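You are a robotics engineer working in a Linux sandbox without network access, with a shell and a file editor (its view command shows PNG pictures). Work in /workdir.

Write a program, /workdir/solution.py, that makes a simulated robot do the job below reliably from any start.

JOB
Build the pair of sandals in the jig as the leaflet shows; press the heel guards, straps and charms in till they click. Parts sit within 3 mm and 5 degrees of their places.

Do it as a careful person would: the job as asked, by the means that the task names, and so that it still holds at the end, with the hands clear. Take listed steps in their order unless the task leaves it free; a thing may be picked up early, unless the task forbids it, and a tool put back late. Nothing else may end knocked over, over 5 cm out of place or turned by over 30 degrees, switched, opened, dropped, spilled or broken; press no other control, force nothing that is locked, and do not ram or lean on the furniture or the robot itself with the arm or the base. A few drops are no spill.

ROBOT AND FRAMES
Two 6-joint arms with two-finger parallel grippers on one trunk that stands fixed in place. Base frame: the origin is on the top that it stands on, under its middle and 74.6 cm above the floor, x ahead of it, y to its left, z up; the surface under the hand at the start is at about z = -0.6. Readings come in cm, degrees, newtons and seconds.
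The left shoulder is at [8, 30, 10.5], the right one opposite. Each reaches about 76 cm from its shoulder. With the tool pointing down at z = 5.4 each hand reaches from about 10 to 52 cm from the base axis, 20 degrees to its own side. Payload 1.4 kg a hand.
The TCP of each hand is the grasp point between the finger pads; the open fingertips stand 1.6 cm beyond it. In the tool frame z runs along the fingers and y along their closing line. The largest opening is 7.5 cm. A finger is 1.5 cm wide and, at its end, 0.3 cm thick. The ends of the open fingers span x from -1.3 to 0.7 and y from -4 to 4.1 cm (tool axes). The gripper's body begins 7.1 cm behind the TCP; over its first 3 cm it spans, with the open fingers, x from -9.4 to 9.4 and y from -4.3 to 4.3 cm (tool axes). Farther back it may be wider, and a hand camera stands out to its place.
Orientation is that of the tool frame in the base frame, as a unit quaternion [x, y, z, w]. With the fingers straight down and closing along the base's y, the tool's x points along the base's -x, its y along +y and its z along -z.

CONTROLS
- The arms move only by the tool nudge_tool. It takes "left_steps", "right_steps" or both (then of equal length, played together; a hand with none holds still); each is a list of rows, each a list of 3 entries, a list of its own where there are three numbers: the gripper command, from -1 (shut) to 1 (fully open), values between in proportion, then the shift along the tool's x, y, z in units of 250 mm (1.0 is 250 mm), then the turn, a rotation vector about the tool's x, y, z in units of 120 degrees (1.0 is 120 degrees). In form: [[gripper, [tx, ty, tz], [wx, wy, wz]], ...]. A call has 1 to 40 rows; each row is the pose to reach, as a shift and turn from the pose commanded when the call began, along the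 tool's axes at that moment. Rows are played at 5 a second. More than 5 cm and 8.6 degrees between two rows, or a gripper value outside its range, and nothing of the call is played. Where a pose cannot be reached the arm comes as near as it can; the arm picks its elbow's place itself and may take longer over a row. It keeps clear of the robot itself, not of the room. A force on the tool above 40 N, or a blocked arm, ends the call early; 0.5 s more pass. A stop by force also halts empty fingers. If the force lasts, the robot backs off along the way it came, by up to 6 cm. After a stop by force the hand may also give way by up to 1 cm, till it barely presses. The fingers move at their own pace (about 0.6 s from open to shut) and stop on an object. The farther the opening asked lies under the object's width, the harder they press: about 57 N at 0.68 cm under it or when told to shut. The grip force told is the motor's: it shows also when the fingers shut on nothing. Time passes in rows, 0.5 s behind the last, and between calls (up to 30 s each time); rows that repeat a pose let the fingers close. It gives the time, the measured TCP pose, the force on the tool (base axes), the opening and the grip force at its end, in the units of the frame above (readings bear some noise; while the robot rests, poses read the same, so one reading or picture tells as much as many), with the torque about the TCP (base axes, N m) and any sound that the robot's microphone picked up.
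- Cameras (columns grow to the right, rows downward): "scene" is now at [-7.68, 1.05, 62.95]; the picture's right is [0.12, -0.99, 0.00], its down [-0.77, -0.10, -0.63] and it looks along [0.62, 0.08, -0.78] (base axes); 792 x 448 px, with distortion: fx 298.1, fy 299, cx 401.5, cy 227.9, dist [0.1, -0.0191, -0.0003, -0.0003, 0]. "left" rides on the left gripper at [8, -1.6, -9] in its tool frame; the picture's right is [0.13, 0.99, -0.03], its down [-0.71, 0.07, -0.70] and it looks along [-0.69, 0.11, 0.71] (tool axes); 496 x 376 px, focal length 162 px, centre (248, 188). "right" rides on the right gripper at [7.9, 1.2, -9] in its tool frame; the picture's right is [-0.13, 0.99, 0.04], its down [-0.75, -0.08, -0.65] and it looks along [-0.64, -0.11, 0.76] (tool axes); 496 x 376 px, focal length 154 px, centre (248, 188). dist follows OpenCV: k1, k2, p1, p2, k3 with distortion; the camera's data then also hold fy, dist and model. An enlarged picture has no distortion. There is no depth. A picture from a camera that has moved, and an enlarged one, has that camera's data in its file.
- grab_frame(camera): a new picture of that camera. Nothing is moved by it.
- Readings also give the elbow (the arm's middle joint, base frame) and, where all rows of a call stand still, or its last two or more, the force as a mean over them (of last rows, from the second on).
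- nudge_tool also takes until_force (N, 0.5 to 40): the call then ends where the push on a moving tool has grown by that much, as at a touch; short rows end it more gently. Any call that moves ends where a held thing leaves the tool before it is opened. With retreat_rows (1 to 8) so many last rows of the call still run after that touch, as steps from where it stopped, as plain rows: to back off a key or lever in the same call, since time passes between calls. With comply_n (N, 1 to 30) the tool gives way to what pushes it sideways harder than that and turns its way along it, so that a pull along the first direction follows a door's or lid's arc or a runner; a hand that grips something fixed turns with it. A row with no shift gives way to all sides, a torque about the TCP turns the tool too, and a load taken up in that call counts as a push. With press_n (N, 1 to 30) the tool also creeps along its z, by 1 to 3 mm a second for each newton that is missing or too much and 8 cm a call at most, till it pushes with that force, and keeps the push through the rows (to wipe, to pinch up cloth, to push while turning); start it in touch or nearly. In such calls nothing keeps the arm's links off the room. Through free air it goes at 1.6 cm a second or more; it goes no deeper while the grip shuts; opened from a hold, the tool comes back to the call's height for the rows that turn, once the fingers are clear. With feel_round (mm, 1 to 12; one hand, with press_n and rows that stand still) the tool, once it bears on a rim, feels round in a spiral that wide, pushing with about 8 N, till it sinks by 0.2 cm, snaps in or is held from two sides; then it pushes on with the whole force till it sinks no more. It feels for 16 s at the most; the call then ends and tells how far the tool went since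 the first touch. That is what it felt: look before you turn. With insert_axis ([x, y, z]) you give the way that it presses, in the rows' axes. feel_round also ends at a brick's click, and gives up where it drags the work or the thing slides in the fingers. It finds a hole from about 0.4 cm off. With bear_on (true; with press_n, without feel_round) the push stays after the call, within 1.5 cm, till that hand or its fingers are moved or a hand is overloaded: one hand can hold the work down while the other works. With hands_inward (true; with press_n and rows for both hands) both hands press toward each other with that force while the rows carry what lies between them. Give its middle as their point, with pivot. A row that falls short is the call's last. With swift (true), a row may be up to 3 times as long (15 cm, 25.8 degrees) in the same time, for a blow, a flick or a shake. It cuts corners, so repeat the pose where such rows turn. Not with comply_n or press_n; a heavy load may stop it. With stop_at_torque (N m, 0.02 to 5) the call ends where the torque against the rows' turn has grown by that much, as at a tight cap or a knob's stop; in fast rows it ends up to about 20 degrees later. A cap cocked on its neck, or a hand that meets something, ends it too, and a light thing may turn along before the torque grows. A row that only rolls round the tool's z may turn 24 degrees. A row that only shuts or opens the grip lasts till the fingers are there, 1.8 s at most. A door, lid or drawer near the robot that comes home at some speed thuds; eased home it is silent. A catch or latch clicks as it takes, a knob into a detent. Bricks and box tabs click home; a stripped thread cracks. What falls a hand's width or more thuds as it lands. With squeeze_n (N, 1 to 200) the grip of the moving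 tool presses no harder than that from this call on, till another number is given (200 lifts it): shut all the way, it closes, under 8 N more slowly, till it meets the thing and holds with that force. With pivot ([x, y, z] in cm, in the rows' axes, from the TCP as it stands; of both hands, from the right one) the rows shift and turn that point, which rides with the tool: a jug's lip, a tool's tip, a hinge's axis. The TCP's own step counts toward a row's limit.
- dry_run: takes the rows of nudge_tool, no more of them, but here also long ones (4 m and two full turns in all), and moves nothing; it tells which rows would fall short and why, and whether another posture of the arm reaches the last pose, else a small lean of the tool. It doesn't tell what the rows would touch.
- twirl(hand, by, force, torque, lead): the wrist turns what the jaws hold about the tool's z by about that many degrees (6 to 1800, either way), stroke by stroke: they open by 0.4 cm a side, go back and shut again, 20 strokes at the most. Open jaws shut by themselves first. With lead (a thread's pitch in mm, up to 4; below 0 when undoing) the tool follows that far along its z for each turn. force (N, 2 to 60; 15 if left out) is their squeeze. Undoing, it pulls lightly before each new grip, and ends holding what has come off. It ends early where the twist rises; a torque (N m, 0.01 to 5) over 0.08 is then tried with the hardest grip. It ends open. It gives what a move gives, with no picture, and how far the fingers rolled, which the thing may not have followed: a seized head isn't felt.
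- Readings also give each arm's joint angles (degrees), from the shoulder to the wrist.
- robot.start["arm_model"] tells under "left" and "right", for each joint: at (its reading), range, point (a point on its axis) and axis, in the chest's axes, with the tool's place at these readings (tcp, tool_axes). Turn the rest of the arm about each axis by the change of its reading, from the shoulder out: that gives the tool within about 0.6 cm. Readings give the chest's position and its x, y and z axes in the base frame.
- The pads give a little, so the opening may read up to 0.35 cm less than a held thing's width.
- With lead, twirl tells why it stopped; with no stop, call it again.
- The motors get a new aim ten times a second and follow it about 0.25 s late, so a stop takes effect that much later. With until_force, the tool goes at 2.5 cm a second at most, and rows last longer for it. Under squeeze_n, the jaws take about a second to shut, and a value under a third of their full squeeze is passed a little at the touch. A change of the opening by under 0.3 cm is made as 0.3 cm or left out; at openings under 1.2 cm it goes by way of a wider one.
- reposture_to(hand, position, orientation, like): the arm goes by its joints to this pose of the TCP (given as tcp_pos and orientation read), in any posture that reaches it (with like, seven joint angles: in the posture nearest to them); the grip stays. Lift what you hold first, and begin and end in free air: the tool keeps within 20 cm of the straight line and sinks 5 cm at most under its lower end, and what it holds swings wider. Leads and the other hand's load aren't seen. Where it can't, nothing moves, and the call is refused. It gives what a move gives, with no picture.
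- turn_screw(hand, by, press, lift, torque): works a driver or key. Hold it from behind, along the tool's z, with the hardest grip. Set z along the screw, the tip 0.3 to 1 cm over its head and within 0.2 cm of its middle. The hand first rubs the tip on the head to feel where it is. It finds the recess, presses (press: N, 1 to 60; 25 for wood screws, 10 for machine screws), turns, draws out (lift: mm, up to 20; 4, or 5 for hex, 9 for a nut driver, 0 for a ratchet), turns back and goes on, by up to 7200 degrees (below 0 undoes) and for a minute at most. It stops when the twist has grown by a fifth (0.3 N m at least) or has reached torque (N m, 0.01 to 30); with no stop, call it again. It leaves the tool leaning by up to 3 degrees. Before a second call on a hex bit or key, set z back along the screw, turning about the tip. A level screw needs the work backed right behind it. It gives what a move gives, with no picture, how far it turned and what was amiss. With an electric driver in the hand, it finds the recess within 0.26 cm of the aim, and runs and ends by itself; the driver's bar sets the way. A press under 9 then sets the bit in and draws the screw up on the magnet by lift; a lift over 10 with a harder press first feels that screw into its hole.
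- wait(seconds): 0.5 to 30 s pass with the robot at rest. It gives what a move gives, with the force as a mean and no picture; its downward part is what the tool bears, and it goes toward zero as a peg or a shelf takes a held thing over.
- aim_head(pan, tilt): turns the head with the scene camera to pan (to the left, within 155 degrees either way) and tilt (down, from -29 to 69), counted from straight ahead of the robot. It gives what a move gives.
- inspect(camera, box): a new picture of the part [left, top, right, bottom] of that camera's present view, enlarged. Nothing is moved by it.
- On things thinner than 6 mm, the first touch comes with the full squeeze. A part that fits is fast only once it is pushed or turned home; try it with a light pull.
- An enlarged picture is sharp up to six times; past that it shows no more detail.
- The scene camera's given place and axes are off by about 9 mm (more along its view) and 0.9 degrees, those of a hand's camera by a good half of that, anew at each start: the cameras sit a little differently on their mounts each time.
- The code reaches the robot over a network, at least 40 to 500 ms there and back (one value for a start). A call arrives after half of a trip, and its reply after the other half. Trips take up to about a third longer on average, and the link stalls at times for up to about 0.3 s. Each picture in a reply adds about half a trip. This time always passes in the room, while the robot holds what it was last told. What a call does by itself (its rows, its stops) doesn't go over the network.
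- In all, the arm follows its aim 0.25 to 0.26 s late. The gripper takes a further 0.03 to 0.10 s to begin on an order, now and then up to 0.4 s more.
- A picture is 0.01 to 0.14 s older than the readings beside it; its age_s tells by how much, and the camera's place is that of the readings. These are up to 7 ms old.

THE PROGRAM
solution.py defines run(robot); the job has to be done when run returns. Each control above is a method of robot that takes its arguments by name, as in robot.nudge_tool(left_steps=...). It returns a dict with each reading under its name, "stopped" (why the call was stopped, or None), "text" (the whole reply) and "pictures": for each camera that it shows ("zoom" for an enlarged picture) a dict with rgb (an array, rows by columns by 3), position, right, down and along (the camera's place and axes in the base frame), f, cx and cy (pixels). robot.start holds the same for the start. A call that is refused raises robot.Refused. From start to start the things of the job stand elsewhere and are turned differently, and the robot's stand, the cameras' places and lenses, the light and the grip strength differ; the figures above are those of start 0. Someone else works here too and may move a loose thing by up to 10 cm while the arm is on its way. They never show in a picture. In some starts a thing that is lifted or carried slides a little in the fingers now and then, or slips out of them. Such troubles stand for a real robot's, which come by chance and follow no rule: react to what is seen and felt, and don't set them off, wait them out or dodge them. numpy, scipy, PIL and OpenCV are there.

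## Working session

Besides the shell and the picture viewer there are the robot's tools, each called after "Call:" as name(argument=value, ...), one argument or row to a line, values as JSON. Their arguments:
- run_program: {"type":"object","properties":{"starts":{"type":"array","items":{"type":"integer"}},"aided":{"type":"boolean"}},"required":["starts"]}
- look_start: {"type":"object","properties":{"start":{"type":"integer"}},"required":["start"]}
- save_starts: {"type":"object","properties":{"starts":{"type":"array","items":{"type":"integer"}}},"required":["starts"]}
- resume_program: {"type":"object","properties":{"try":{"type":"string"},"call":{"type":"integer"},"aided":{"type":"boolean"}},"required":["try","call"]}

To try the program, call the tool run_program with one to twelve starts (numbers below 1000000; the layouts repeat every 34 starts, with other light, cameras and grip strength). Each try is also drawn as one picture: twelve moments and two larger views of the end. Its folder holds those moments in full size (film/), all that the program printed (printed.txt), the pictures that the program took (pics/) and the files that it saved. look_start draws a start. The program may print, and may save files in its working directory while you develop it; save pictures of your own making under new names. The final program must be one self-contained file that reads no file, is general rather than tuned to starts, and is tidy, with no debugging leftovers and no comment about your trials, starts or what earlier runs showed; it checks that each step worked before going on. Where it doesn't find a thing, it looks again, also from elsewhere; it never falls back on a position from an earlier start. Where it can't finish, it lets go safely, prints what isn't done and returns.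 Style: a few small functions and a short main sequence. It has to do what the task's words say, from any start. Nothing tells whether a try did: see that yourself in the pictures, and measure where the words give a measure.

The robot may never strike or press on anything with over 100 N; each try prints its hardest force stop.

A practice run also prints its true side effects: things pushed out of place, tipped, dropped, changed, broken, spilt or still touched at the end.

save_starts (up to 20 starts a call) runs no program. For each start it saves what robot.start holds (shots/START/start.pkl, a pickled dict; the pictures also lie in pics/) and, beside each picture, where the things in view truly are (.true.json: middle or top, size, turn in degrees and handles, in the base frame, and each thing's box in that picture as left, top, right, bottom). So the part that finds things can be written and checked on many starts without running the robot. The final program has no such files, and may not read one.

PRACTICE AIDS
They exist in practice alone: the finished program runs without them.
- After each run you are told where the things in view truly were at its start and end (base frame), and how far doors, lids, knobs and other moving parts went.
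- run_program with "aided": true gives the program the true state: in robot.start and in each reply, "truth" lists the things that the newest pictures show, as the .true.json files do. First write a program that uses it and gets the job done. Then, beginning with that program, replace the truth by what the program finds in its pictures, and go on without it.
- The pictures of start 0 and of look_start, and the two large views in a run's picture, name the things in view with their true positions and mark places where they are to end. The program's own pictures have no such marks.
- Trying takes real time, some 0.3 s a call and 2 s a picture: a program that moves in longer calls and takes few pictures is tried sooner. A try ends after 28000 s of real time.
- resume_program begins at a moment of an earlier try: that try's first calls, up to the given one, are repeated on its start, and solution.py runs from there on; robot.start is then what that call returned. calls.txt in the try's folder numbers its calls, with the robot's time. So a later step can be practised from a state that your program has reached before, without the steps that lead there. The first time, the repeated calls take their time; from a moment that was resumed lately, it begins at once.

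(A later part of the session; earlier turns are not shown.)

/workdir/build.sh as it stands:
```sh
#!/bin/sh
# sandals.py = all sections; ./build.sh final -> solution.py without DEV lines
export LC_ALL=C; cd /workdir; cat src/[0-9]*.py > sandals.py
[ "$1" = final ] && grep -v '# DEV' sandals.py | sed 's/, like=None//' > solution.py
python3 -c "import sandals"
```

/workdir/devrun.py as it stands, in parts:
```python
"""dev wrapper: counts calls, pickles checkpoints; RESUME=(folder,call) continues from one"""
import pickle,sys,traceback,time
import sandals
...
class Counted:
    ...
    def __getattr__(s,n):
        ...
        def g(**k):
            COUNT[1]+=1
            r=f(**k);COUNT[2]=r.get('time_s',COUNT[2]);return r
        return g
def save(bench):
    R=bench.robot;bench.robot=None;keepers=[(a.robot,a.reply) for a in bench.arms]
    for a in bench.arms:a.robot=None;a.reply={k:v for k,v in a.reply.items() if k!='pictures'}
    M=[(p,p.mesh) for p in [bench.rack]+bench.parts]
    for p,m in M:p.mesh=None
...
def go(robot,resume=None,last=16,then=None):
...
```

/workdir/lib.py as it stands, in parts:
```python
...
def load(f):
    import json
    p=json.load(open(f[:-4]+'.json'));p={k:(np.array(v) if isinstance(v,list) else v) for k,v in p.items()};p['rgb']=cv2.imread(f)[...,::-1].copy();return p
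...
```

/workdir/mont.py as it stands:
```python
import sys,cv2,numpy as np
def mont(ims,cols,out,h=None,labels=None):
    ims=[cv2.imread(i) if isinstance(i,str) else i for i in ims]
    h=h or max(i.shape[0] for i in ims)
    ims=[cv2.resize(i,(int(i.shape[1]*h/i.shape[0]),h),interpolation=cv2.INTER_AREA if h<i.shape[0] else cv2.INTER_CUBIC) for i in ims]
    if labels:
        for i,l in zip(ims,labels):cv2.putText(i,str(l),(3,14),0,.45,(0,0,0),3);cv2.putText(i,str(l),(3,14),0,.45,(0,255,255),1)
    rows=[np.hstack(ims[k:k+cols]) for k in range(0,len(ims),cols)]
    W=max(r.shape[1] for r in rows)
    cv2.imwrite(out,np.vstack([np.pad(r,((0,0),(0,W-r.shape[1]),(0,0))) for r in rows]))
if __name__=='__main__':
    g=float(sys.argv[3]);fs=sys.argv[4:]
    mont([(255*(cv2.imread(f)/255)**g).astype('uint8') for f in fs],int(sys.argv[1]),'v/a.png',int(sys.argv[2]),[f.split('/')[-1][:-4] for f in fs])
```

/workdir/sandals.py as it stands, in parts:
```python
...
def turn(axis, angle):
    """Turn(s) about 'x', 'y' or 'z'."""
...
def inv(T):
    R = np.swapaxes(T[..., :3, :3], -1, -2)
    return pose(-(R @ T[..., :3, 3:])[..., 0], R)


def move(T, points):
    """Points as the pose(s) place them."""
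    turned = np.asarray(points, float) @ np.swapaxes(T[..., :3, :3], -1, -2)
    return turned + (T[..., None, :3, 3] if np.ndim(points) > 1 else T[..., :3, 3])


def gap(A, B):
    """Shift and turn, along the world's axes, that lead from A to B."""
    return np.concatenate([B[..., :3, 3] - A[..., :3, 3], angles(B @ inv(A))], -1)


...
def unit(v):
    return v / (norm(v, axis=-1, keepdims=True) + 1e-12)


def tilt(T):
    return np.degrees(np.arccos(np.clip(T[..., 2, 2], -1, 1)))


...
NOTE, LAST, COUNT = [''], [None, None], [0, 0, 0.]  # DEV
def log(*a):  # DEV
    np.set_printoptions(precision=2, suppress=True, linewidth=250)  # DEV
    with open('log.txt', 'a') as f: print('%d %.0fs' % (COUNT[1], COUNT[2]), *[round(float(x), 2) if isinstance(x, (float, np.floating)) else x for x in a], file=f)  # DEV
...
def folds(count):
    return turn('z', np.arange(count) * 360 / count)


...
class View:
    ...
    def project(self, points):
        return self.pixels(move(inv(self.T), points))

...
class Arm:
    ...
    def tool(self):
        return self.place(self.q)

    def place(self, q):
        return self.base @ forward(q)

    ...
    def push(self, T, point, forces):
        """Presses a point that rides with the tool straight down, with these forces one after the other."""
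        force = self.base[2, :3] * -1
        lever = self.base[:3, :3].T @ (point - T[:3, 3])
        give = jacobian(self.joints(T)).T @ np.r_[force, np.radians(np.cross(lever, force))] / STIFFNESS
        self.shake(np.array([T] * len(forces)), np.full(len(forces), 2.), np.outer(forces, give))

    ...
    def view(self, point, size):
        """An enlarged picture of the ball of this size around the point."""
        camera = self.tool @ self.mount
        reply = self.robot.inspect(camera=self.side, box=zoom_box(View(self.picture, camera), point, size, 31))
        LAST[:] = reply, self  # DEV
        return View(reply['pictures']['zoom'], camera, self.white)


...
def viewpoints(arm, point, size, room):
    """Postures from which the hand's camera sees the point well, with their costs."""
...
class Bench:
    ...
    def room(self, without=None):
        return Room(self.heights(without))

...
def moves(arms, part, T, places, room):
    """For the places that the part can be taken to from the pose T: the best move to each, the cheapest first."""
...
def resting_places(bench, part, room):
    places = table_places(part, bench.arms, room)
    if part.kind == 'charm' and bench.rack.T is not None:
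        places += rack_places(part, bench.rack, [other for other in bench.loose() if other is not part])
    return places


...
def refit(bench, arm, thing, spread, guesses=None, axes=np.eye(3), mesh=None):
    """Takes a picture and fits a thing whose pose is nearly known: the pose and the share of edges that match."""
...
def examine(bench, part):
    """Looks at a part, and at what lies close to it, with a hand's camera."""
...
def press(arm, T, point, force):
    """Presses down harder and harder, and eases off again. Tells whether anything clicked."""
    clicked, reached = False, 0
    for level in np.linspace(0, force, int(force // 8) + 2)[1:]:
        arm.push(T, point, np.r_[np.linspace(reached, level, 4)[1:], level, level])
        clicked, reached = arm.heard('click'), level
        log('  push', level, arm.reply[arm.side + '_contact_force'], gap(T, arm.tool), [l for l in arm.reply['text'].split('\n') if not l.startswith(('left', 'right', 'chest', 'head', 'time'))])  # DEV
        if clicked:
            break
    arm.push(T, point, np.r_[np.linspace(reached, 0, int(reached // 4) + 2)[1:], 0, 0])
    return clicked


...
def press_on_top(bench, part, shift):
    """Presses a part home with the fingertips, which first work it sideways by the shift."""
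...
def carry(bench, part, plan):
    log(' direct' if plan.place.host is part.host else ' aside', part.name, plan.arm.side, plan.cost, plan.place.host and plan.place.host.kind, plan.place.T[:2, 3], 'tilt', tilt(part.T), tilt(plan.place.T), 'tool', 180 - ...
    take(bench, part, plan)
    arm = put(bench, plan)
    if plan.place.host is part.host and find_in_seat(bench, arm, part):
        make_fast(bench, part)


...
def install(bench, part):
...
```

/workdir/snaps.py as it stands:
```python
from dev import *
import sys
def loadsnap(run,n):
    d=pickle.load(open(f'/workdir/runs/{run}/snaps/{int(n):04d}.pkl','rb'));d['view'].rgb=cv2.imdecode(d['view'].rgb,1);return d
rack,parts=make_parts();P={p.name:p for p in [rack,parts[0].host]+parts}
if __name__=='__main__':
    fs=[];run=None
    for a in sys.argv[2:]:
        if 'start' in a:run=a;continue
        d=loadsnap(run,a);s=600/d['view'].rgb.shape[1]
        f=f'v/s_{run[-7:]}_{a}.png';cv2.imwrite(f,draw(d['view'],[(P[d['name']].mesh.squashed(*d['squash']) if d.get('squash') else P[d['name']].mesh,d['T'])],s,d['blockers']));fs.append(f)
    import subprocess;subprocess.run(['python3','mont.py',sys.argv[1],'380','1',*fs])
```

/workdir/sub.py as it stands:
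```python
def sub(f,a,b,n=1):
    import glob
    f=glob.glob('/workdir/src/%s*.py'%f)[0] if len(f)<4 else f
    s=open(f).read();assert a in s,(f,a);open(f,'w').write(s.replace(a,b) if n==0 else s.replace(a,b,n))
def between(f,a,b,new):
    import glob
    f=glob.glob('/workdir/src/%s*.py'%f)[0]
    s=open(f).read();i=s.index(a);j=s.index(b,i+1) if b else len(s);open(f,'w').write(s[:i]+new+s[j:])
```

View /workdir/v/a.png

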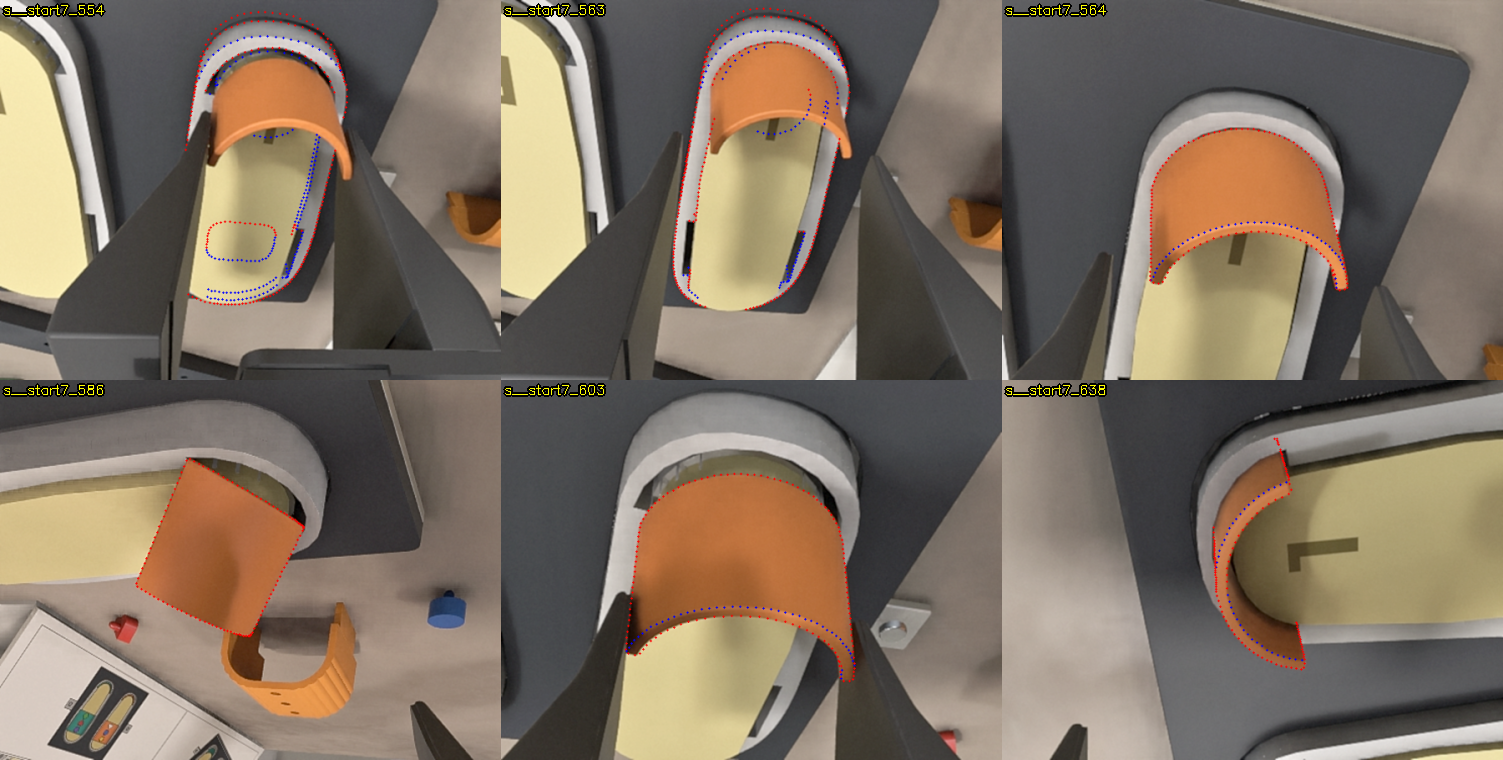

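```bash
cd /workdir && python3 - <<'E'
import json,glob,pickle
f=glob.glob('shots/7/pics/*scene*.true.json')[0];d=json.load(open(f))
d=d if isinstance(d,list) else d.get('things',d)
for t in d:
    if 'guard' in str(t.get('name')) or 'strap' in str(t.get('name')):print(t)
print(pickle.load(open('shots/7/start.pkl','rb'))['text'][-400:])
E
python3 - <<'E'
import sys;sys.path.insert(0,'/workdir')
from sub import *
sub('/workdir/devrun.py',"COUNT[2]=r.get('time_s',COUNT[2]);return r","""COUNT[2]=r.get('time_s',COUNT[2])
            if n in('nudge_tool','wait'):
                odd=[l for l in r['text'].split('\\n') if not re.match(r'(left|right)(_tcp|_orien|_contact|_torque|_grip|_joint|_elbow| joints allow)|chest|head pan|time_s',l)]
                if odd:log('   TEXT',' | '.join(odd)[:200])
            return r""")
sub('/workdir/devrun.py',"import pickle,","import re,pickle,")
sub('9_',""", [l for l in arm.reply['text'].split('\\n') if not l.startswith(('left', 'right', 'chest', 'head', 'time'))])""",")")
E
./build.sh; ls runs/038_start7/ck*; cat > solution.py <<'E'
import sys,pickle
sys.path.insert(0,'/workdir')
import devrun,sandals
from sandals import *
def tr(b):
    for t in b.robot.grab_frame(camera='left')['truth']:
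        if 'orange heel' in t['name'] or 'left-foot' in t['name']:log(t)
def exp(b):
    p=b.parts[8];tr(b)
    def press(a,T,point,force):
        for f in (5,10,20,30,36):
            a.push(T,point,np.full(8,f));log(f,a.reply['left_contact_force'],a.reply['right_contact_force'],gap(T,a.tool))
        r=b.robot.wait(seconds=2);log(r['text'],list(r))
        a.push(T,point,np.linspace(30,0,8));return False
    sandals.press=press
    press_on_top(b,p,np.zeros(3));tr(b)
def run(robot):devrun.go(robot,('038_start7',638),8,exp)
E
```

```text
{'name': 'orange heel guard', 'centre': [14.5, -5.2, 0.3], 'size': [5.0, 2.1, 3.6], 'yaw': -178.0, 'tilt': 90, 'foot_top_z': [-0.7, 1.4], 'box': [437, 236, 457, 262]}
{'name': 'orange sandal strap', 'centre': [32.0, 24.3, 1.6], 'size': [5.8, 5.6, 4.6], 'yaw': 178.0, 'tilt': 0, 'foot_top_z': [-0.7, 3.9], 'box': [297, 143, 332, 177]}
{'name': 'teal heel guard', 'centre': [19.0, 10.6, 0.3], 'size': [5.0, 2.1, 3.6], 'yaw': -50.0, 'tilt': 90, 'foot_top_z': [-0.7, 1.4], 'box': [354, 207, 384, 233]}
{'name': 'teal sandal strap', 'centre': [52.1, -23.1, 1.6], 'size': [5.8, 5.6, 4.6], 'yaw': -21.0, 'tilt': 0, 'foot_top_z': [-0.7, 3.9], 'box': [518, 86, 556, 123]}
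46, 12.81]
right_orientation: [0.002, 1.0, 0.006, -0.014]
right_contact_force: [1.6, -0.4, 0.5]
right_torque: [-0.01, -0.01, 0.03]
right_grip_width: 7.49
right_gripper_force: 0.1
right_joint angles: [0.5, 26.3, 0.0, 71.7, 83.6, 89.3, 0.7]
right_elbow: [19.69, -29.9, 34.19]
chest position: [0.0, 0.02, 10.49]
chest axes: [[1.0, 0.0, 0.0], [0.0, 1.0, 0.0], [0.0, 0.0, 1.0]]
head pan, tilt: [7.2, 64.2]
runs/038_start7/ck0537.pkl
runs/038_start7/ck0564.pkl
runs/038_start7/ck0586.pkl
runs/038_start7/ck0635.pkl
runs/038_start7/ck0638.pkl
runs/038_start7/ck0650.pkl
```

Call:
resume_program(
  try="038_start7",
  call=638,
  aided=true,
)

```text
start 7: the program ran to its end; ended at 1355 s after 15 calls; force stops 0; side effects: none; picture: runs/039_start7/film.png
truly, at the start (base frame, cm): left-foot sandal sole middle [29.0, 44.7, 0.3], turned 100.0 degrees; round heel cushion middle [23.6, -0.7, -0.4], turned 90.0 degrees; square toe cushion middle [17.6, 22.0, -0.4], turned -73.0 degrees; left-foot footbed middle [20.5, 35.2, -0.3], turned -113.0 degrees; right-foot sandal sole middle [38.3, -39.3, 0.3], turned 128.0 degrees; round heel cushion middle [21.3, -27.7, -0.4], turned 146.0 degrees; square toe cushion middle [25.6, -15.0, -0.4], turned -42.0 degrees; right-foot footbed middle [38.4, -20.1, -0.3], turned -78.0 degrees; orange heel guard middle [14.5, -5.2, 0.3], turned -178.0 degrees; orange sandal strap middle [32.0, 24.3, 1.6], turned 178.0 degrees; yellow star charm middle [18.6, 17.5, 0.0], turned -152.0 degrees; blue ball charm middle [24.0, 20.9, 0.0], turned 92.0 degrees; white cloud charm middle [42.0, -18.4, 0.7], turned -133.0 degrees; teal heel guard middle [19.0, 10.6, 0.3], turned -50.0 degrees; teal sandal strap middle [52.1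, -23.1, 1.6], turned -21.0 degrees; purple flower charm middle [46.2, -11.2, 0.0], turned -169.0 degrees
truly, at the end (base frame, cm): left-foot sandal sole middle [35.5, 10.4, 0.7], turned -85.0 degrees; left-foot footbed middle [35.7, 10.4, 1.7], turned -85.0 degrees; right-foot sandal sole middle [36.2, 0.4, 0.7], turned -86.0 degrees; right-foot footbed middle [36.5, 0.5, 1.7], turned -86.0 degrees; orange heel guard middle [28.5, 9.7, 2.3], turned 96.0 degrees; orange sandal strap middle [32.0, 24.3, 1.6], turned 178.0 degrees; yellow star charm middle [18.6, 17.5, 0.0], turned -152.0 degrees; blue ball charm middle [24.0, 20.9, 0.0], turned 92.0 degrees; white cloud charm middle [35.9, -35.6, -0.2], turned 5.0 degrees; teal heel guard middle [8.8, 12.4, 0.3], turned -10.0 degrees; teal sandal strap middle [52.1, -23.1, 1.6], turned -21.0 degrees; purple flower charm middle [46.2, -11.2, 0.0], turned -169.0 degrees; red heart charm middle [42.7, 23.7, 0.0], turned 30.0 degrees; green diamond charm middle [34.5, 37.4, 0.0], turned 119.0 degrees; leaflet middle [56.8, 42.1, 12.5], turned -91.0 degrees
```

```bash
cd /workdir && W=700 ./L 039_start7 | head -60
```

```text
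638 ALL DONE
639 {'name': 'left-foot sandal sole', 'centre': [35.5, 10.4, .7], 'size': [7.0, 17.0, 2.1], 'yaw': -85.0, 'tilt': 0, 'foot_top_z': [-.3, 1.8]}
639 {'name': 'left-foot footbed', 'centre': [35.7, 10.3, 1.7], 'size': [4.9, 15.6, .9], 'yaw': -85.0, 'tilt': 0, 'foot_top_z': [1.3, 2.2]}
639 {'name': 'orange guard', 'centre': [28.5, 9.7, 2.3], 'size': [5.0, 2.1, 3.6], 'yaw': 96.0, 'tilt': 180, 'foot_top_z': [.5, 4.1]}
644 5 [-.9, .2, 4.1] [1.2, 1.1, -.3] [-.11 -.05 -.02 -.23 .17 -.04]
645 10 [-1.7, 1.0, 8.1] [.3, .7, -.3] [-.07 -.07 -.09 .15 .11 -.23]
646 20 [-2.3, .2, 17.7] [.6, 1.1, -1.2] [-.16 .01 -.18 . .09 -.12]
647 30 [-1.9, 2.5, 24.8] [.7, .8, .3] [-.07 -.14 -.5 -.43 .64 -.38]
648 36 [-1.3, 1.4, 30.8] [.8, 1.0, -.6] [-.2 -.24 -.67 -.4 .77 -.22]
649 TEXT left_mean force: [-1.4, 1.07, 30.84] | right_mean force: [.56, .81, -.69]
649 time_s: 1347.4
left_tcp_pos: [28.23, 10.49, 5.14]
left_orientation: [-.043, .999, .005, -.025]
left_contact_force: [-1.0, .4, 30.6]
left_mean force: [-1.4, 1.07, 30.84]
left_torque: [-.28, -.32, -.01]
left_grip_width: 3.46
left_gripper_force: .0
left_joint angles: [35.1, 16.8, .0, 102.7, 63.2, 88.6, 40.0]
left_elbow: [13.9, 24.5, 35.8]
right_tcp_pos: [26.18, -30.69, 36.08]
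right_orientation: [.009, .896, -.019, .443]
right_contact_force: [.4, -.1, -.3]
right_mean force: [.56, .81, -.69]
right_torque: [-.03, -.05, -.02]
right_grip_width: 7.49
right_gripper_force: .0
right_joint angles: [.0, -29.1, .0, 78.2, 78.3, 92.4, -.1]
right_elbow: [-4.81, -30.02, 33.59]
chest position: [.0, .02, 10.49]
chest axes: [[1.0, .0, .0003], [.0, 1.0, .0001], [-.0003, -.0001, 1.0]]
head pan, tilt: [.1, 60.0] ['stopped', 'text', 'time_s', 'left_tcp_pos', 'left_orientation', 'left_contact_force', 'left_mean force', 'left_torque', 'left_grip_width', 'left_gripper_force', 'left_joint angles', 'left_elbow', 'right_tcp_pos', 'right_orientation', 'right_contact_force', 'right_mean force', 'right_torque', 'right_grip_width', 'right_gripper_force', 'right_joint angles', 'right_elbow', 'chest position', 'chest axes', 'head pan, tilt', 'truth', 'pictures']
652 {'name': 'left-foot sandal sole', 'centre': [35.5, 10.4, .7], 'size': [7.0, 17.0, 2.1], 'yaw': -85.0, 'tilt': 0, 'foot_top_z': [-.3, 1.8]}
652 {'name': 'left-foot footbed', 'centre': [35.7, 10.4, 1.7], 'size': [4.9, 15.6, .9], 'yaw': -85.0, 'tilt': 0, 'foot_top_z': [1.3, 2.2]}
652 {'name': 'orange guard', 'centre': [28.5, 9.7, 2.3], 'size': [5.0, 2.1, 3.6], 'yaw': 96.0, 'tilt': 180, 'foot_top_z': [.5, 4.1]}
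```

```bash
cd /workdir && sed -n '628,640p' runs/038_start7/calls.txt; tail -22 runs/038_start7/calls.txt | head -8; cat > solution.py <<'E'
import re
def run(robot):
    def show(r):
        print([l for l in r['text'].split('\n') if not re.match(r'(left|right)(_orien|_torque|_joint|_elbow| joints allow)|right|chest|head pan|time_s',l)])
        print([(t['centre'],t['tilt'],t['yaw'],t['foot_top_z'],t['size']) for t in robot.grab_frame(camera='left')['truth'] if 'orange heel' in t['name']])
    show(robot.start)
    show(robot.nudge_tool(left_steps=[[4.75/3.75-1,[0,0,0],[0,0,0]]]*3))
    show(robot.nudge_tool(left_steps=[[.6,[0,0,0],[0,0,0]]]*3))
E
```

```text
628 1291.3 s inspect
629 1294.7 s nudge_tool
630 1297.7 s nudge_tool
631 1303.0 s nudge_tool
632 1308.2 s nudge_tool
633 1310.1 s nudge_tool
634 1311.6 s nudge_tool
635 1314.2 s nudge_tool
636 1318.4 s nudge_tool
637 1318.6 s inspect
638 1318.9 s inspect
639 1323.0 s nudge_tool
640 1326.5 s nudge_tool
630 1297.7 s nudge_tool
631 1303.0 s nudge_tool
632 1308.2 s nudge_tool
633 1310.1 s nudge_tool
634 1311.6 s nudge_tool
635 1314.2 s nudge_tool
636 1318.4 s nudge_tool
637 1318.6 s inspect
```

Call:
resume_program(
  try="038_start7",
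  call=632,
  aided=true,
)

```text
start 7: the program ran to its end; ended at 1312 s after 5 calls; force stops 0; side effects: none; picture: runs/040_start7/film.png
truly, at the start (base frame, cm): left-foot sandal sole middle [29.0, 44.7, 0.3], turned 100.0 degrees; round heel cushion middle [23.6, -0.7, -0.4], turned 90.0 degrees; square toe cushion middle [17.6, 22.0, -0.4], turned -73.0 degrees; left-foot footbed middle [20.5, 35.2, -0.3], turned -113.0 degrees; right-foot sandal sole middle [38.3, -39.3, 0.3], turned 128.0 degrees; round heel cushion middle [21.3, -27.7, -0.4], turned 146.0 degrees; square toe cushion middle [25.6, -15.0, -0.4], turned -42.0 degrees; right-foot footbed middle [38.4, -20.1, -0.3], turned -78.0 degrees; orange heel guard middle [14.5, -5.2, 0.3], turned -178.0 degrees; orange sandal strap middle [32.0, 24.3, 1.6], turned 178.0 degrees; yellow star charm middle [18.6, 17.5, 0.0], turned -152.0 degrees; blue ball charm middle [24.0, 20.9, 0.0], turned 92.0 degrees; white cloud charm middle [42.0, -18.4, 0.7], turned -133.0 degrees; teal heel guard middle [19.0, 10.6, 0.3], turned -50.0 degrees; teal sandal strap middle [52.1, -23.1, 1.6], turned -21.0 degrees; purple flower charm middle [46.2, -11.2, 0.0], turned -169.0 degrees
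truly, at the end (base frame, cm): left-foot sandal sole middle [35.4, 10.4, 0.7], turned -86.0 degrees; left-foot footbed middle [35.7, 10.4, 1.7], turned -86.0 degrees; right-foot sandal sole middle [36.2, 0.4, 0.7], turned -86.0 degrees; right-foot footbed middle [36.5, 0.5, 1.7], turned -86.0 degrees; orange heel guard middle [28.4, 10.0, 2.3], turned 92.0 degrees; orange sandal strap middle [32.0, 24.3, 1.6], turned 178.0 degrees; yellow star charm middle [18.6, 17.5, 0.0], turned -152.0 degrees; blue ball charm middle [24.0, 20.9, 0.0], turned 92.0 degrees; white cloud charm middle [35.9, -35.6, -0.2], turned 5.0 degrees; teal heel guard middle [8.8, 12.4, 0.3], turned -10.0 degrees; teal sandal strap middle [52.1, -23.1, 1.6], turned -21.0 degrees; purple flower charm middle [46.2, -11.2, 0.0], turned -169.0 degrees; red heart charm middle [42.7, 23.7, 0.0], turned 30.0 degrees; green diamond charm middle [34.5, 37.4, 0.0], turned 119.0 degrees; charm holder middle [55.2, 5.2, 0.0], turned -115.0 degrees; packet of name tapes middle [64.1, -7.1, 2.1], turned -93.0 degrees
['left_tcp_pos: [29.31, 10.25, 5.15]', 'left_contact_force: [-0.1, -1.0, 0.0]', 'left_grip_width: 4.86', 'left_gripper_force: 8.1']
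[([28.4, 10.0, 3.2], 179, 92.0, [1.3, 5.0], [5.0, 2.1, 3.6])]
['left_tcp_pos: [29.33, 10.27, 5.14]', 'left_contact_force: [-2.9, 1.7, -0.2]', 'left_mean force: [-2.11, 1.88, -0.86]', 'left_grip_width: 4.86', 'left_gripper_force: 8.0']
[([28.4, 10.0, 3.2], 179, 92.0, [1.3, 5.0], [5.0, 2.1, 3.6])]
['left_tcp_pos: [29.32, 10.26, 5.14]', 'left_contact_force: [-1.7, 2.4, 0.0]', 'left_mean force: [-1.74, 1.9, -0.8]', 'left_grip_width: 5.95', 'left_gripper_force: 0.0']
[([28.4, 10.0, 2.3], 180, 92.0, [0.5, 4.1], [5.0, 2.1, 3.6])]
```

```bash
cd /workdir && export OPENBLAS_NUM_THREADS=1 && cat > t37.py <<'E'
from snaps import *
fs=[]
for run,n in (('031_start7',502),('031_start7',505),('031_start7',513),('031_start7',528)):
    d=loadsnap(run,n);im=d['view'].rgb;px=d['view'].project(move(d['T'],P[d['name']].mesh.hull));c=((px.min(0)+px.max(0))/2).astype(int)
    im=im[max(c[1]-140,0):c[1]+140,max(c[0]-140,0):c[0]+140]
    f='v/g%d.png'%n;cv2.imwrite(f,cv2.resize(im[...,::-1],None,fx=3,fy=3,interpolation=cv2.INTER_CUBIC));fs.append(f)
import subprocess;subprocess.run(['python3','mont.py','2','600','1',*fs])
E
python3 t37.py
```

```text
(no output)
```

View /workdir/v/a.png

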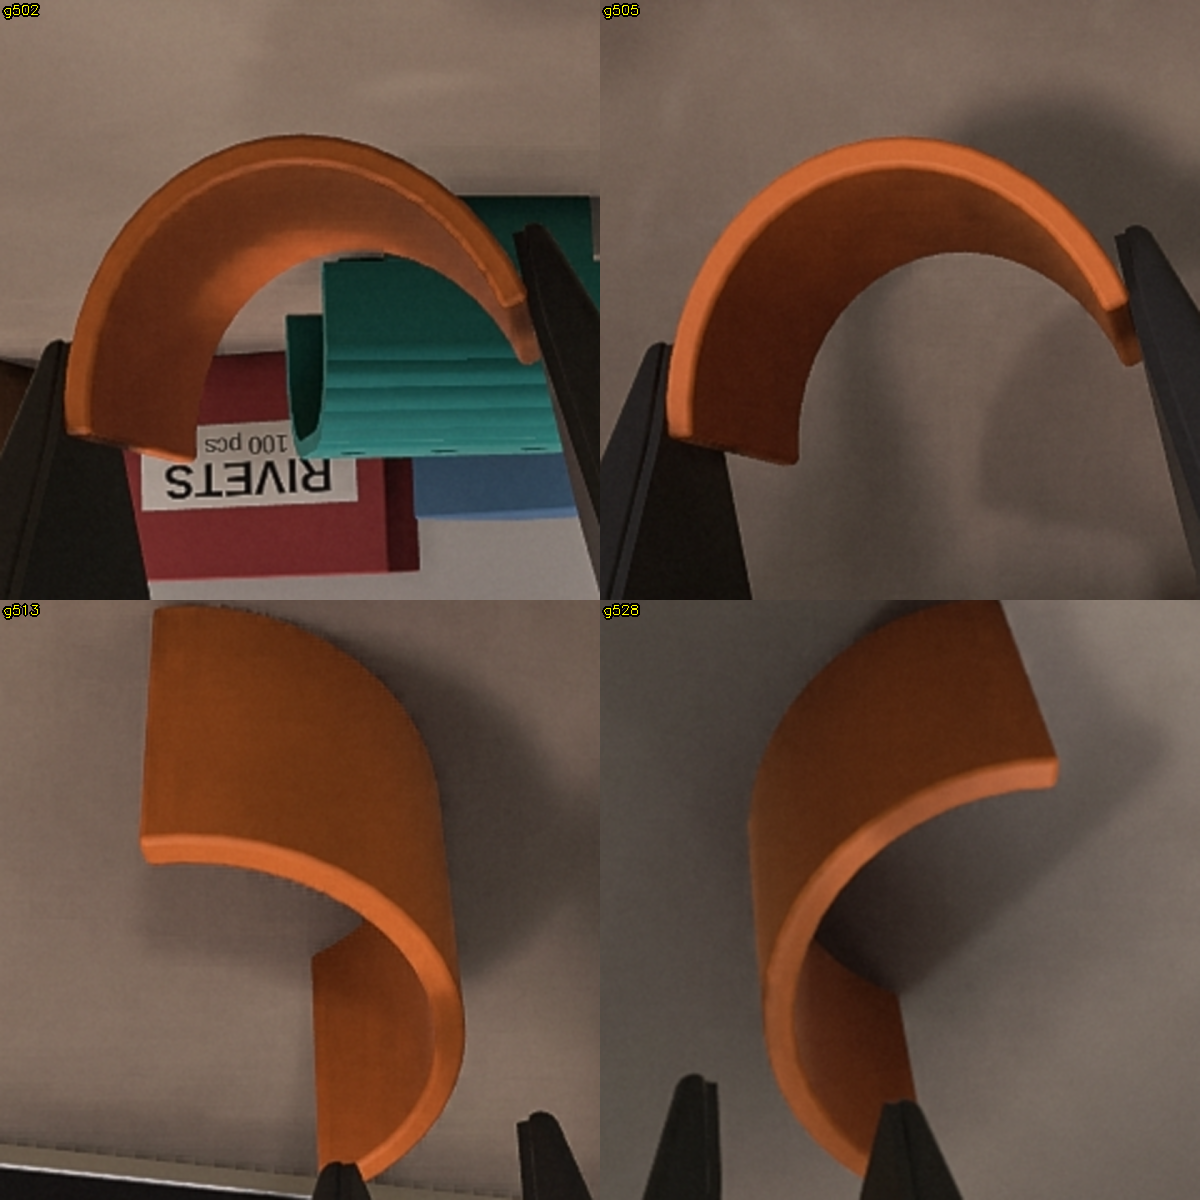

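```bash
cd /workdir && cat > solution.py <<'E'
import sys,pickle
sys.path.insert(0,'/workdir')
import devrun,sandals
from sandals import *
def exp(b):
    p=b.parts[8];FL=p.symmetry[1];p.symmetry=folds(1);p.rests=[np.array([0,-1.,0]),np.array([0,0,-1.])]
    rec=sandals.recognise
    def rec2(b,a,q):
        ok=rec(b,a,q)
        if ok and q is p:
            t=[t for t in LAST[0]['truth'] if 'orange heel' in t['name']][0]
            x=(b.stand@turn('z',t['yaw']))[:3,0]
            if x@p.T[:3,0]<0:p.T=p.T@FL
            log('truth',t['yaw'],t['tilt'],x@p.T[:3,0],tilt(p.T))
        return ok
    sandals.recognise=rec2
    examine(b,p);room=b.room(p)
    pl=[x for x in resting_places(b,p,room) if abs(tilt(x.T)-90)<5]
    carry(b,p,moves(b.arms,p,p.T,pl,room)[0]);examine(b,p);room=b.room()
    D=[]
    for want in ((0,1,0),(0,1,1),(0,1,-1),(0,.4,1),(0,.4,-1)):
        O=[]
        for a in b.arms:
            q,c=viewpoints(a,p.middle,3,room);s=unit((a.place(q)@a.mount)[:,:3,3]-p.middle)
            O+=zip(c/30-s@(p.T[:3,:3]@unit(np.array(want,float))),q,[a]*len(q))
        c,q,a=min(O,key=lambda o:o[0]);b.go(a,q,7.5);T,_=refit(b,a,p,(.25,.25,.15,2,2,5))
        log(want,move(inv(T),(a.tool@a.mount)[:3,3]))
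        D.append((T,[a.view(move(T,(x,-.7,1.77)),3) for x in (-1.6,1.6)]))
    pickle.dump(D,open('ends.pkl','wb'))
    install(b,p)
def run(robot):devrun.go(robot,('029_start7',473),8,exp)
E
```

```text
(no output)
```

Call:
resume_program(
  try="029_start7",
  call=473,
  aided=true,
)

```text
start 7: the program ran to its end; ended at 1262 s after 142 calls; force stops 0; side effects: none; picture: runs/041_start7/film.png
truly, at the start (base frame, cm): left-foot sandal sole middle [29.0, 44.7, 0.3], turned 100.0 degrees; round heel cushion middle [23.6, -0.7, -0.4], turned 90.0 degrees; square toe cushion middle [17.6, 22.0, -0.4], turned -73.0 degrees; left-foot footbed middle [20.5, 35.2, -0.3], turned -113.0 degrees; right-foot sandal sole middle [38.3, -39.3, 0.3], turned 128.0 degrees; round heel cushion middle [21.3, -27.7, -0.4], turned 146.0 degrees; square toe cushion middle [25.6, -15.0, -0.4], turned -42.0 degrees; right-foot footbed middle [38.4, -20.1, -0.3], turned -78.0 degrees; orange heel guard middle [14.5, -5.2, 0.3], turned -178.0 degrees; orange sandal strap middle [32.0, 24.3, 1.6], turned 178.0 degrees; yellow star charm middle [18.6, 17.5, 0.0], turned -152.0 degrees; blue ball charm middle [24.0, 20.9, 0.0], turned 92.0 degrees; white cloud charm middle [42.0, -18.4, 0.7], turned -133.0 degrees; teal heel guard middle [19.0, 10.6, 0.3], turned -50.0 degrees; teal sandal strap middle [52.1, -23.1, 1.6], turned -21.0 degrees; purple flower charm middle [46.2, -11.2, 0.0], turned -169.0 degrees
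truly, at the end (base frame, cm): left-foot sandal sole middle [35.4, 10.4, 0.7], turned -85.0 degrees; left-foot footbed middle [35.7, 10.4, 1.7], turned -85.0 degrees; right-foot sandal sole middle [36.2, 0.4, 0.7], turned -86.0 degrees; right-foot footbed middle [36.5, 0.5, 1.7], turned -86.0 degrees; orange heel guard middle [28.4, 9.8, 2.3], turned -85.0 degrees; orange sandal strap middle [32.0, 24.3, 1.6], turned 178.0 degrees; yellow star charm middle [18.6, 17.5, 0.0], turned -152.0 degrees; blue ball charm middle [24.0, 20.9, 0.0], turned 92.0 degrees; white cloud charm middle [35.9, -35.6, -0.2], turned 5.0 degrees; teal heel guard middle [8.8, 12.4, 0.3], turned -10.0 degrees; teal sandal strap middle [52.1, -23.1, 1.6], turned -21.0 degrees; purple flower charm middle [46.2, -11.2, 0.0], turned -169.0 degrees; red heart charm middle [42.7, 23.7, 0.0], turned 30.0 degrees; green diamond charm middle [34.5, 37.4, 0.0], turned 119.0 degrees; leaflet middle [56.8, 42.1, 12.5], turned -91.0 degrees
orange heel guard: the orange heel guard is not in its seat
```

```bash
cd /workdir && W=160 ./L 041_start7 refit | head -70
```

```text
473 ALL DONE
475 rec orange guard .99 [.09 .07 .04 .83 .69 -.26] tilt 90.26 low -.14
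475 truth 174.0 90 .98 89.74
475 aside orange guard right 12.28 None [20.78 -5.92] tilt 89.74 90.0 tool 11.98 6.0 lean 0 w 4.89 5.99
481 TEXT left_mean force: [.43, -1.76, .88] | right_mean force: [.01, .83, -.16]
481 gripped orange guard width 4.38 of 4.89 force 3.8 [.01 .01 -. -.01 -.02 -.05]
483 put orange guard None .29 lean .0 grasp off [-.02 .1 -.19 3.72 .34 -.84]
488 TEXT left_mean force: [.47, -1.61, .95] | right_mean force: [1.19, -.06, .04]
491 rec orange guard .79 [3.52 .04 -.03 .78 -.55 -179.9] tilt 90.5 low -.06
491 truth 5.0 90 1.0 90.0
493 (0, 1, 0) [-6.15 18.54 1.82]
497 (0, 1, 1) [-.92 16.01 8.54]
502 (0, 1, -1) [-3.6 11.15 -12.8]
507 (0, .4, 1) [-5.5 16.44 14.77]
512 (0, .4, -1) [-2.93 7.65 -14.56]
517 rec orange guard .97 [3.46 .37 -.06 .35 -15.39 -179.1] tilt 90.18 low -.07
517 truth 5.0 90 .99 89.82
517 aside orange guard right 9.01 None [26.35 -3.06] tilt 89.82 .0 tool 42.74 48.0 lean 0 w 4.89 5.99
524 TEXT left_mean force: [.37, -1.32, -2.35] | right_mean force: [-1.15, .03, -.14]
524 gripped orange guard width 4.19 of 4.89 force 5.2 [-.02 -. .01 .01 .03 .02]
526 put orange guard None 1.39 lean .0 grasp off [-.04 -.13 -.12 -4.86 .58 3.69]
531 TEXT left_mean force: [.16, -1.37, -2.34] | right_mean force: [2.12, -.72, 2.74]
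534 rec orange guard .93 [.02 .13 .06 .49 -.11 -.19] tilt .5 low .03
534 truth -176.0 0 1.0 .0
534 direct orange guard right 1.71 sole [-5. -5.63] tilt .0 .0 tool 18.0 18.0 lean 0 w 4.89 5.99
540 TEXT left_mean force: [.07, -1.42, -2.22] | right_mean force: [-1.81, -.59, -.85]
541 TEXT left_mean force: [.07, -1.25, -2.28] | right_mean force: [-1.44, -.34, -.7] | stopped in row 3 (right hand): the held thing left the tool; the commande
541 STOP stopped in row 3 (right hand): the held thing left the tool; the commanded pose is now the measured one [20.38 16.67 108.39 64.1 19.12 106.59] [20.28 1
542 gripped orange guard width 4.64 of 4.89 force 1.5 [.02 .02 .02 .01 .03 .04]
544 put orange guard left sole .21 lean .0 grasp off [.1 .05 -.21 .31 -.53 1.03]
551 depth .29 [. .07 -.28 .1 .29 .2]
553 TEXT left_mean force: [-.06, -.28, .16] | right_mean force: [.1, .17, -.26]
556 misfit orange guard .07 .22 .55 clicked False
560 push 7.5 [1.1, 2.4, 6.5] [-.01 -.14 .13 .07 -.28 .11]
561 push 15.0 [-2.3, -3.5, 12.7] [.21 -.06 -.05 -.38 -.44 .04]
562 TEXT heard: snap
562 push 22.5 [.2, 1.5, 22.0] [.15 -.23 -.29 -.48 -1.38 .09]
563 push 30.0 [-.1, 1.7, 27.0] [.42 -.27 -.87 -.78 -1.87 .09]
569 truth -85.0 0 1.0 1.03
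569 misfit orange guard .11 .28 .53 clicked False
576 push 7.5 [-.9, 1.4, 5.9] [-.27 .19 -.05 -.07 .43 -.25]
577 push 15.0 [2.0, .2, 14.3] [-.27 .2 -.12 -.59 .34 -.17]
578 push 22.5 [.1, .2, 21.2] [-.31 .22 -.18 -.3 .34 -.19]
579 push 30.0 [.8, -.1, 26.2] [-.4 .08 -.37 -.77 .43 -.2]
584 truth -85.0 0 1.0 2.18
584 misfit orange guard .22 .48 .75 clicked False
591 push 7.5 [2.6, -.1, 6.8] [-.25 .09 -.23 -.5 .51 -.19]
592 push 15.0 [.3, .9, 12.9] [-.29 .08 -.29 -.47 .62 -.23]
593 push 22.5 [2.2, -.8, 21.2] [-.27 .06 -.35 -.4 .32 -.26]
594 push 30.0 [1.2, .5, 26.6] [-.32 .02 -.48 -.56 .45 -.23]
599 truth -85.0 0 1.0 .89
599 TROUBLE orange guard the orange guard is not in its seat
602 truth -85.0 0 1.0 1.22
602 misfit orange guard .13 .32 .71 clicked False
606 push 7.5 [1.7, .4, 5.2] [-.24 -.02 -.06 -.21 .43 -.18]
607 push 15.0 [.2, .1, 13.4] [-.27 . -.15 -.58 .46 -.24]
608 push 22.5 [2.2, .3, 22.3] [-.24 -.02 -.19 -.41 .46 -.24]
609 push 30.0 [.0, 3.1, 26.0] [-.31 -.11 -.35 -.69 .44 -.35]
614 truth -85.0 0 1.0 1.1
614 misfit orange guard .11 .27 .72 clicked False
```

```bash
cd /workdir
cat > t37.py <<'E'
from snaps import *
D=pickle.load(open('runs/041_start7/ends.pkl','rb'));fs=[]
for k,(T,V) in enumerate(D):
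    if k==3:continue
    for j,v in enumerate(V):
        im=np.ascontiguousarray(v.rgb[...,::-1]);im=cv2.resize(im,None,fx=2,fy=2,interpolation=cv2.INTER_CUBIC)
        b=2*v.project(move(T,((j*2-1)*1.2,-1.9,.5)));cv2.putText(im,'bottom',tuple(b.astype(int).tolist()),0,.8,(255,255,255),2)
        f='v/g%d%d.png'%(k,j);cv2.imwrite(f,im[:,120:-120]);fs.append(f)
import subprocess;subprocess.run(['python3','mont.py','4','490','.8',*fs])
E
python3 t37.py
```

```text
(no output)
```

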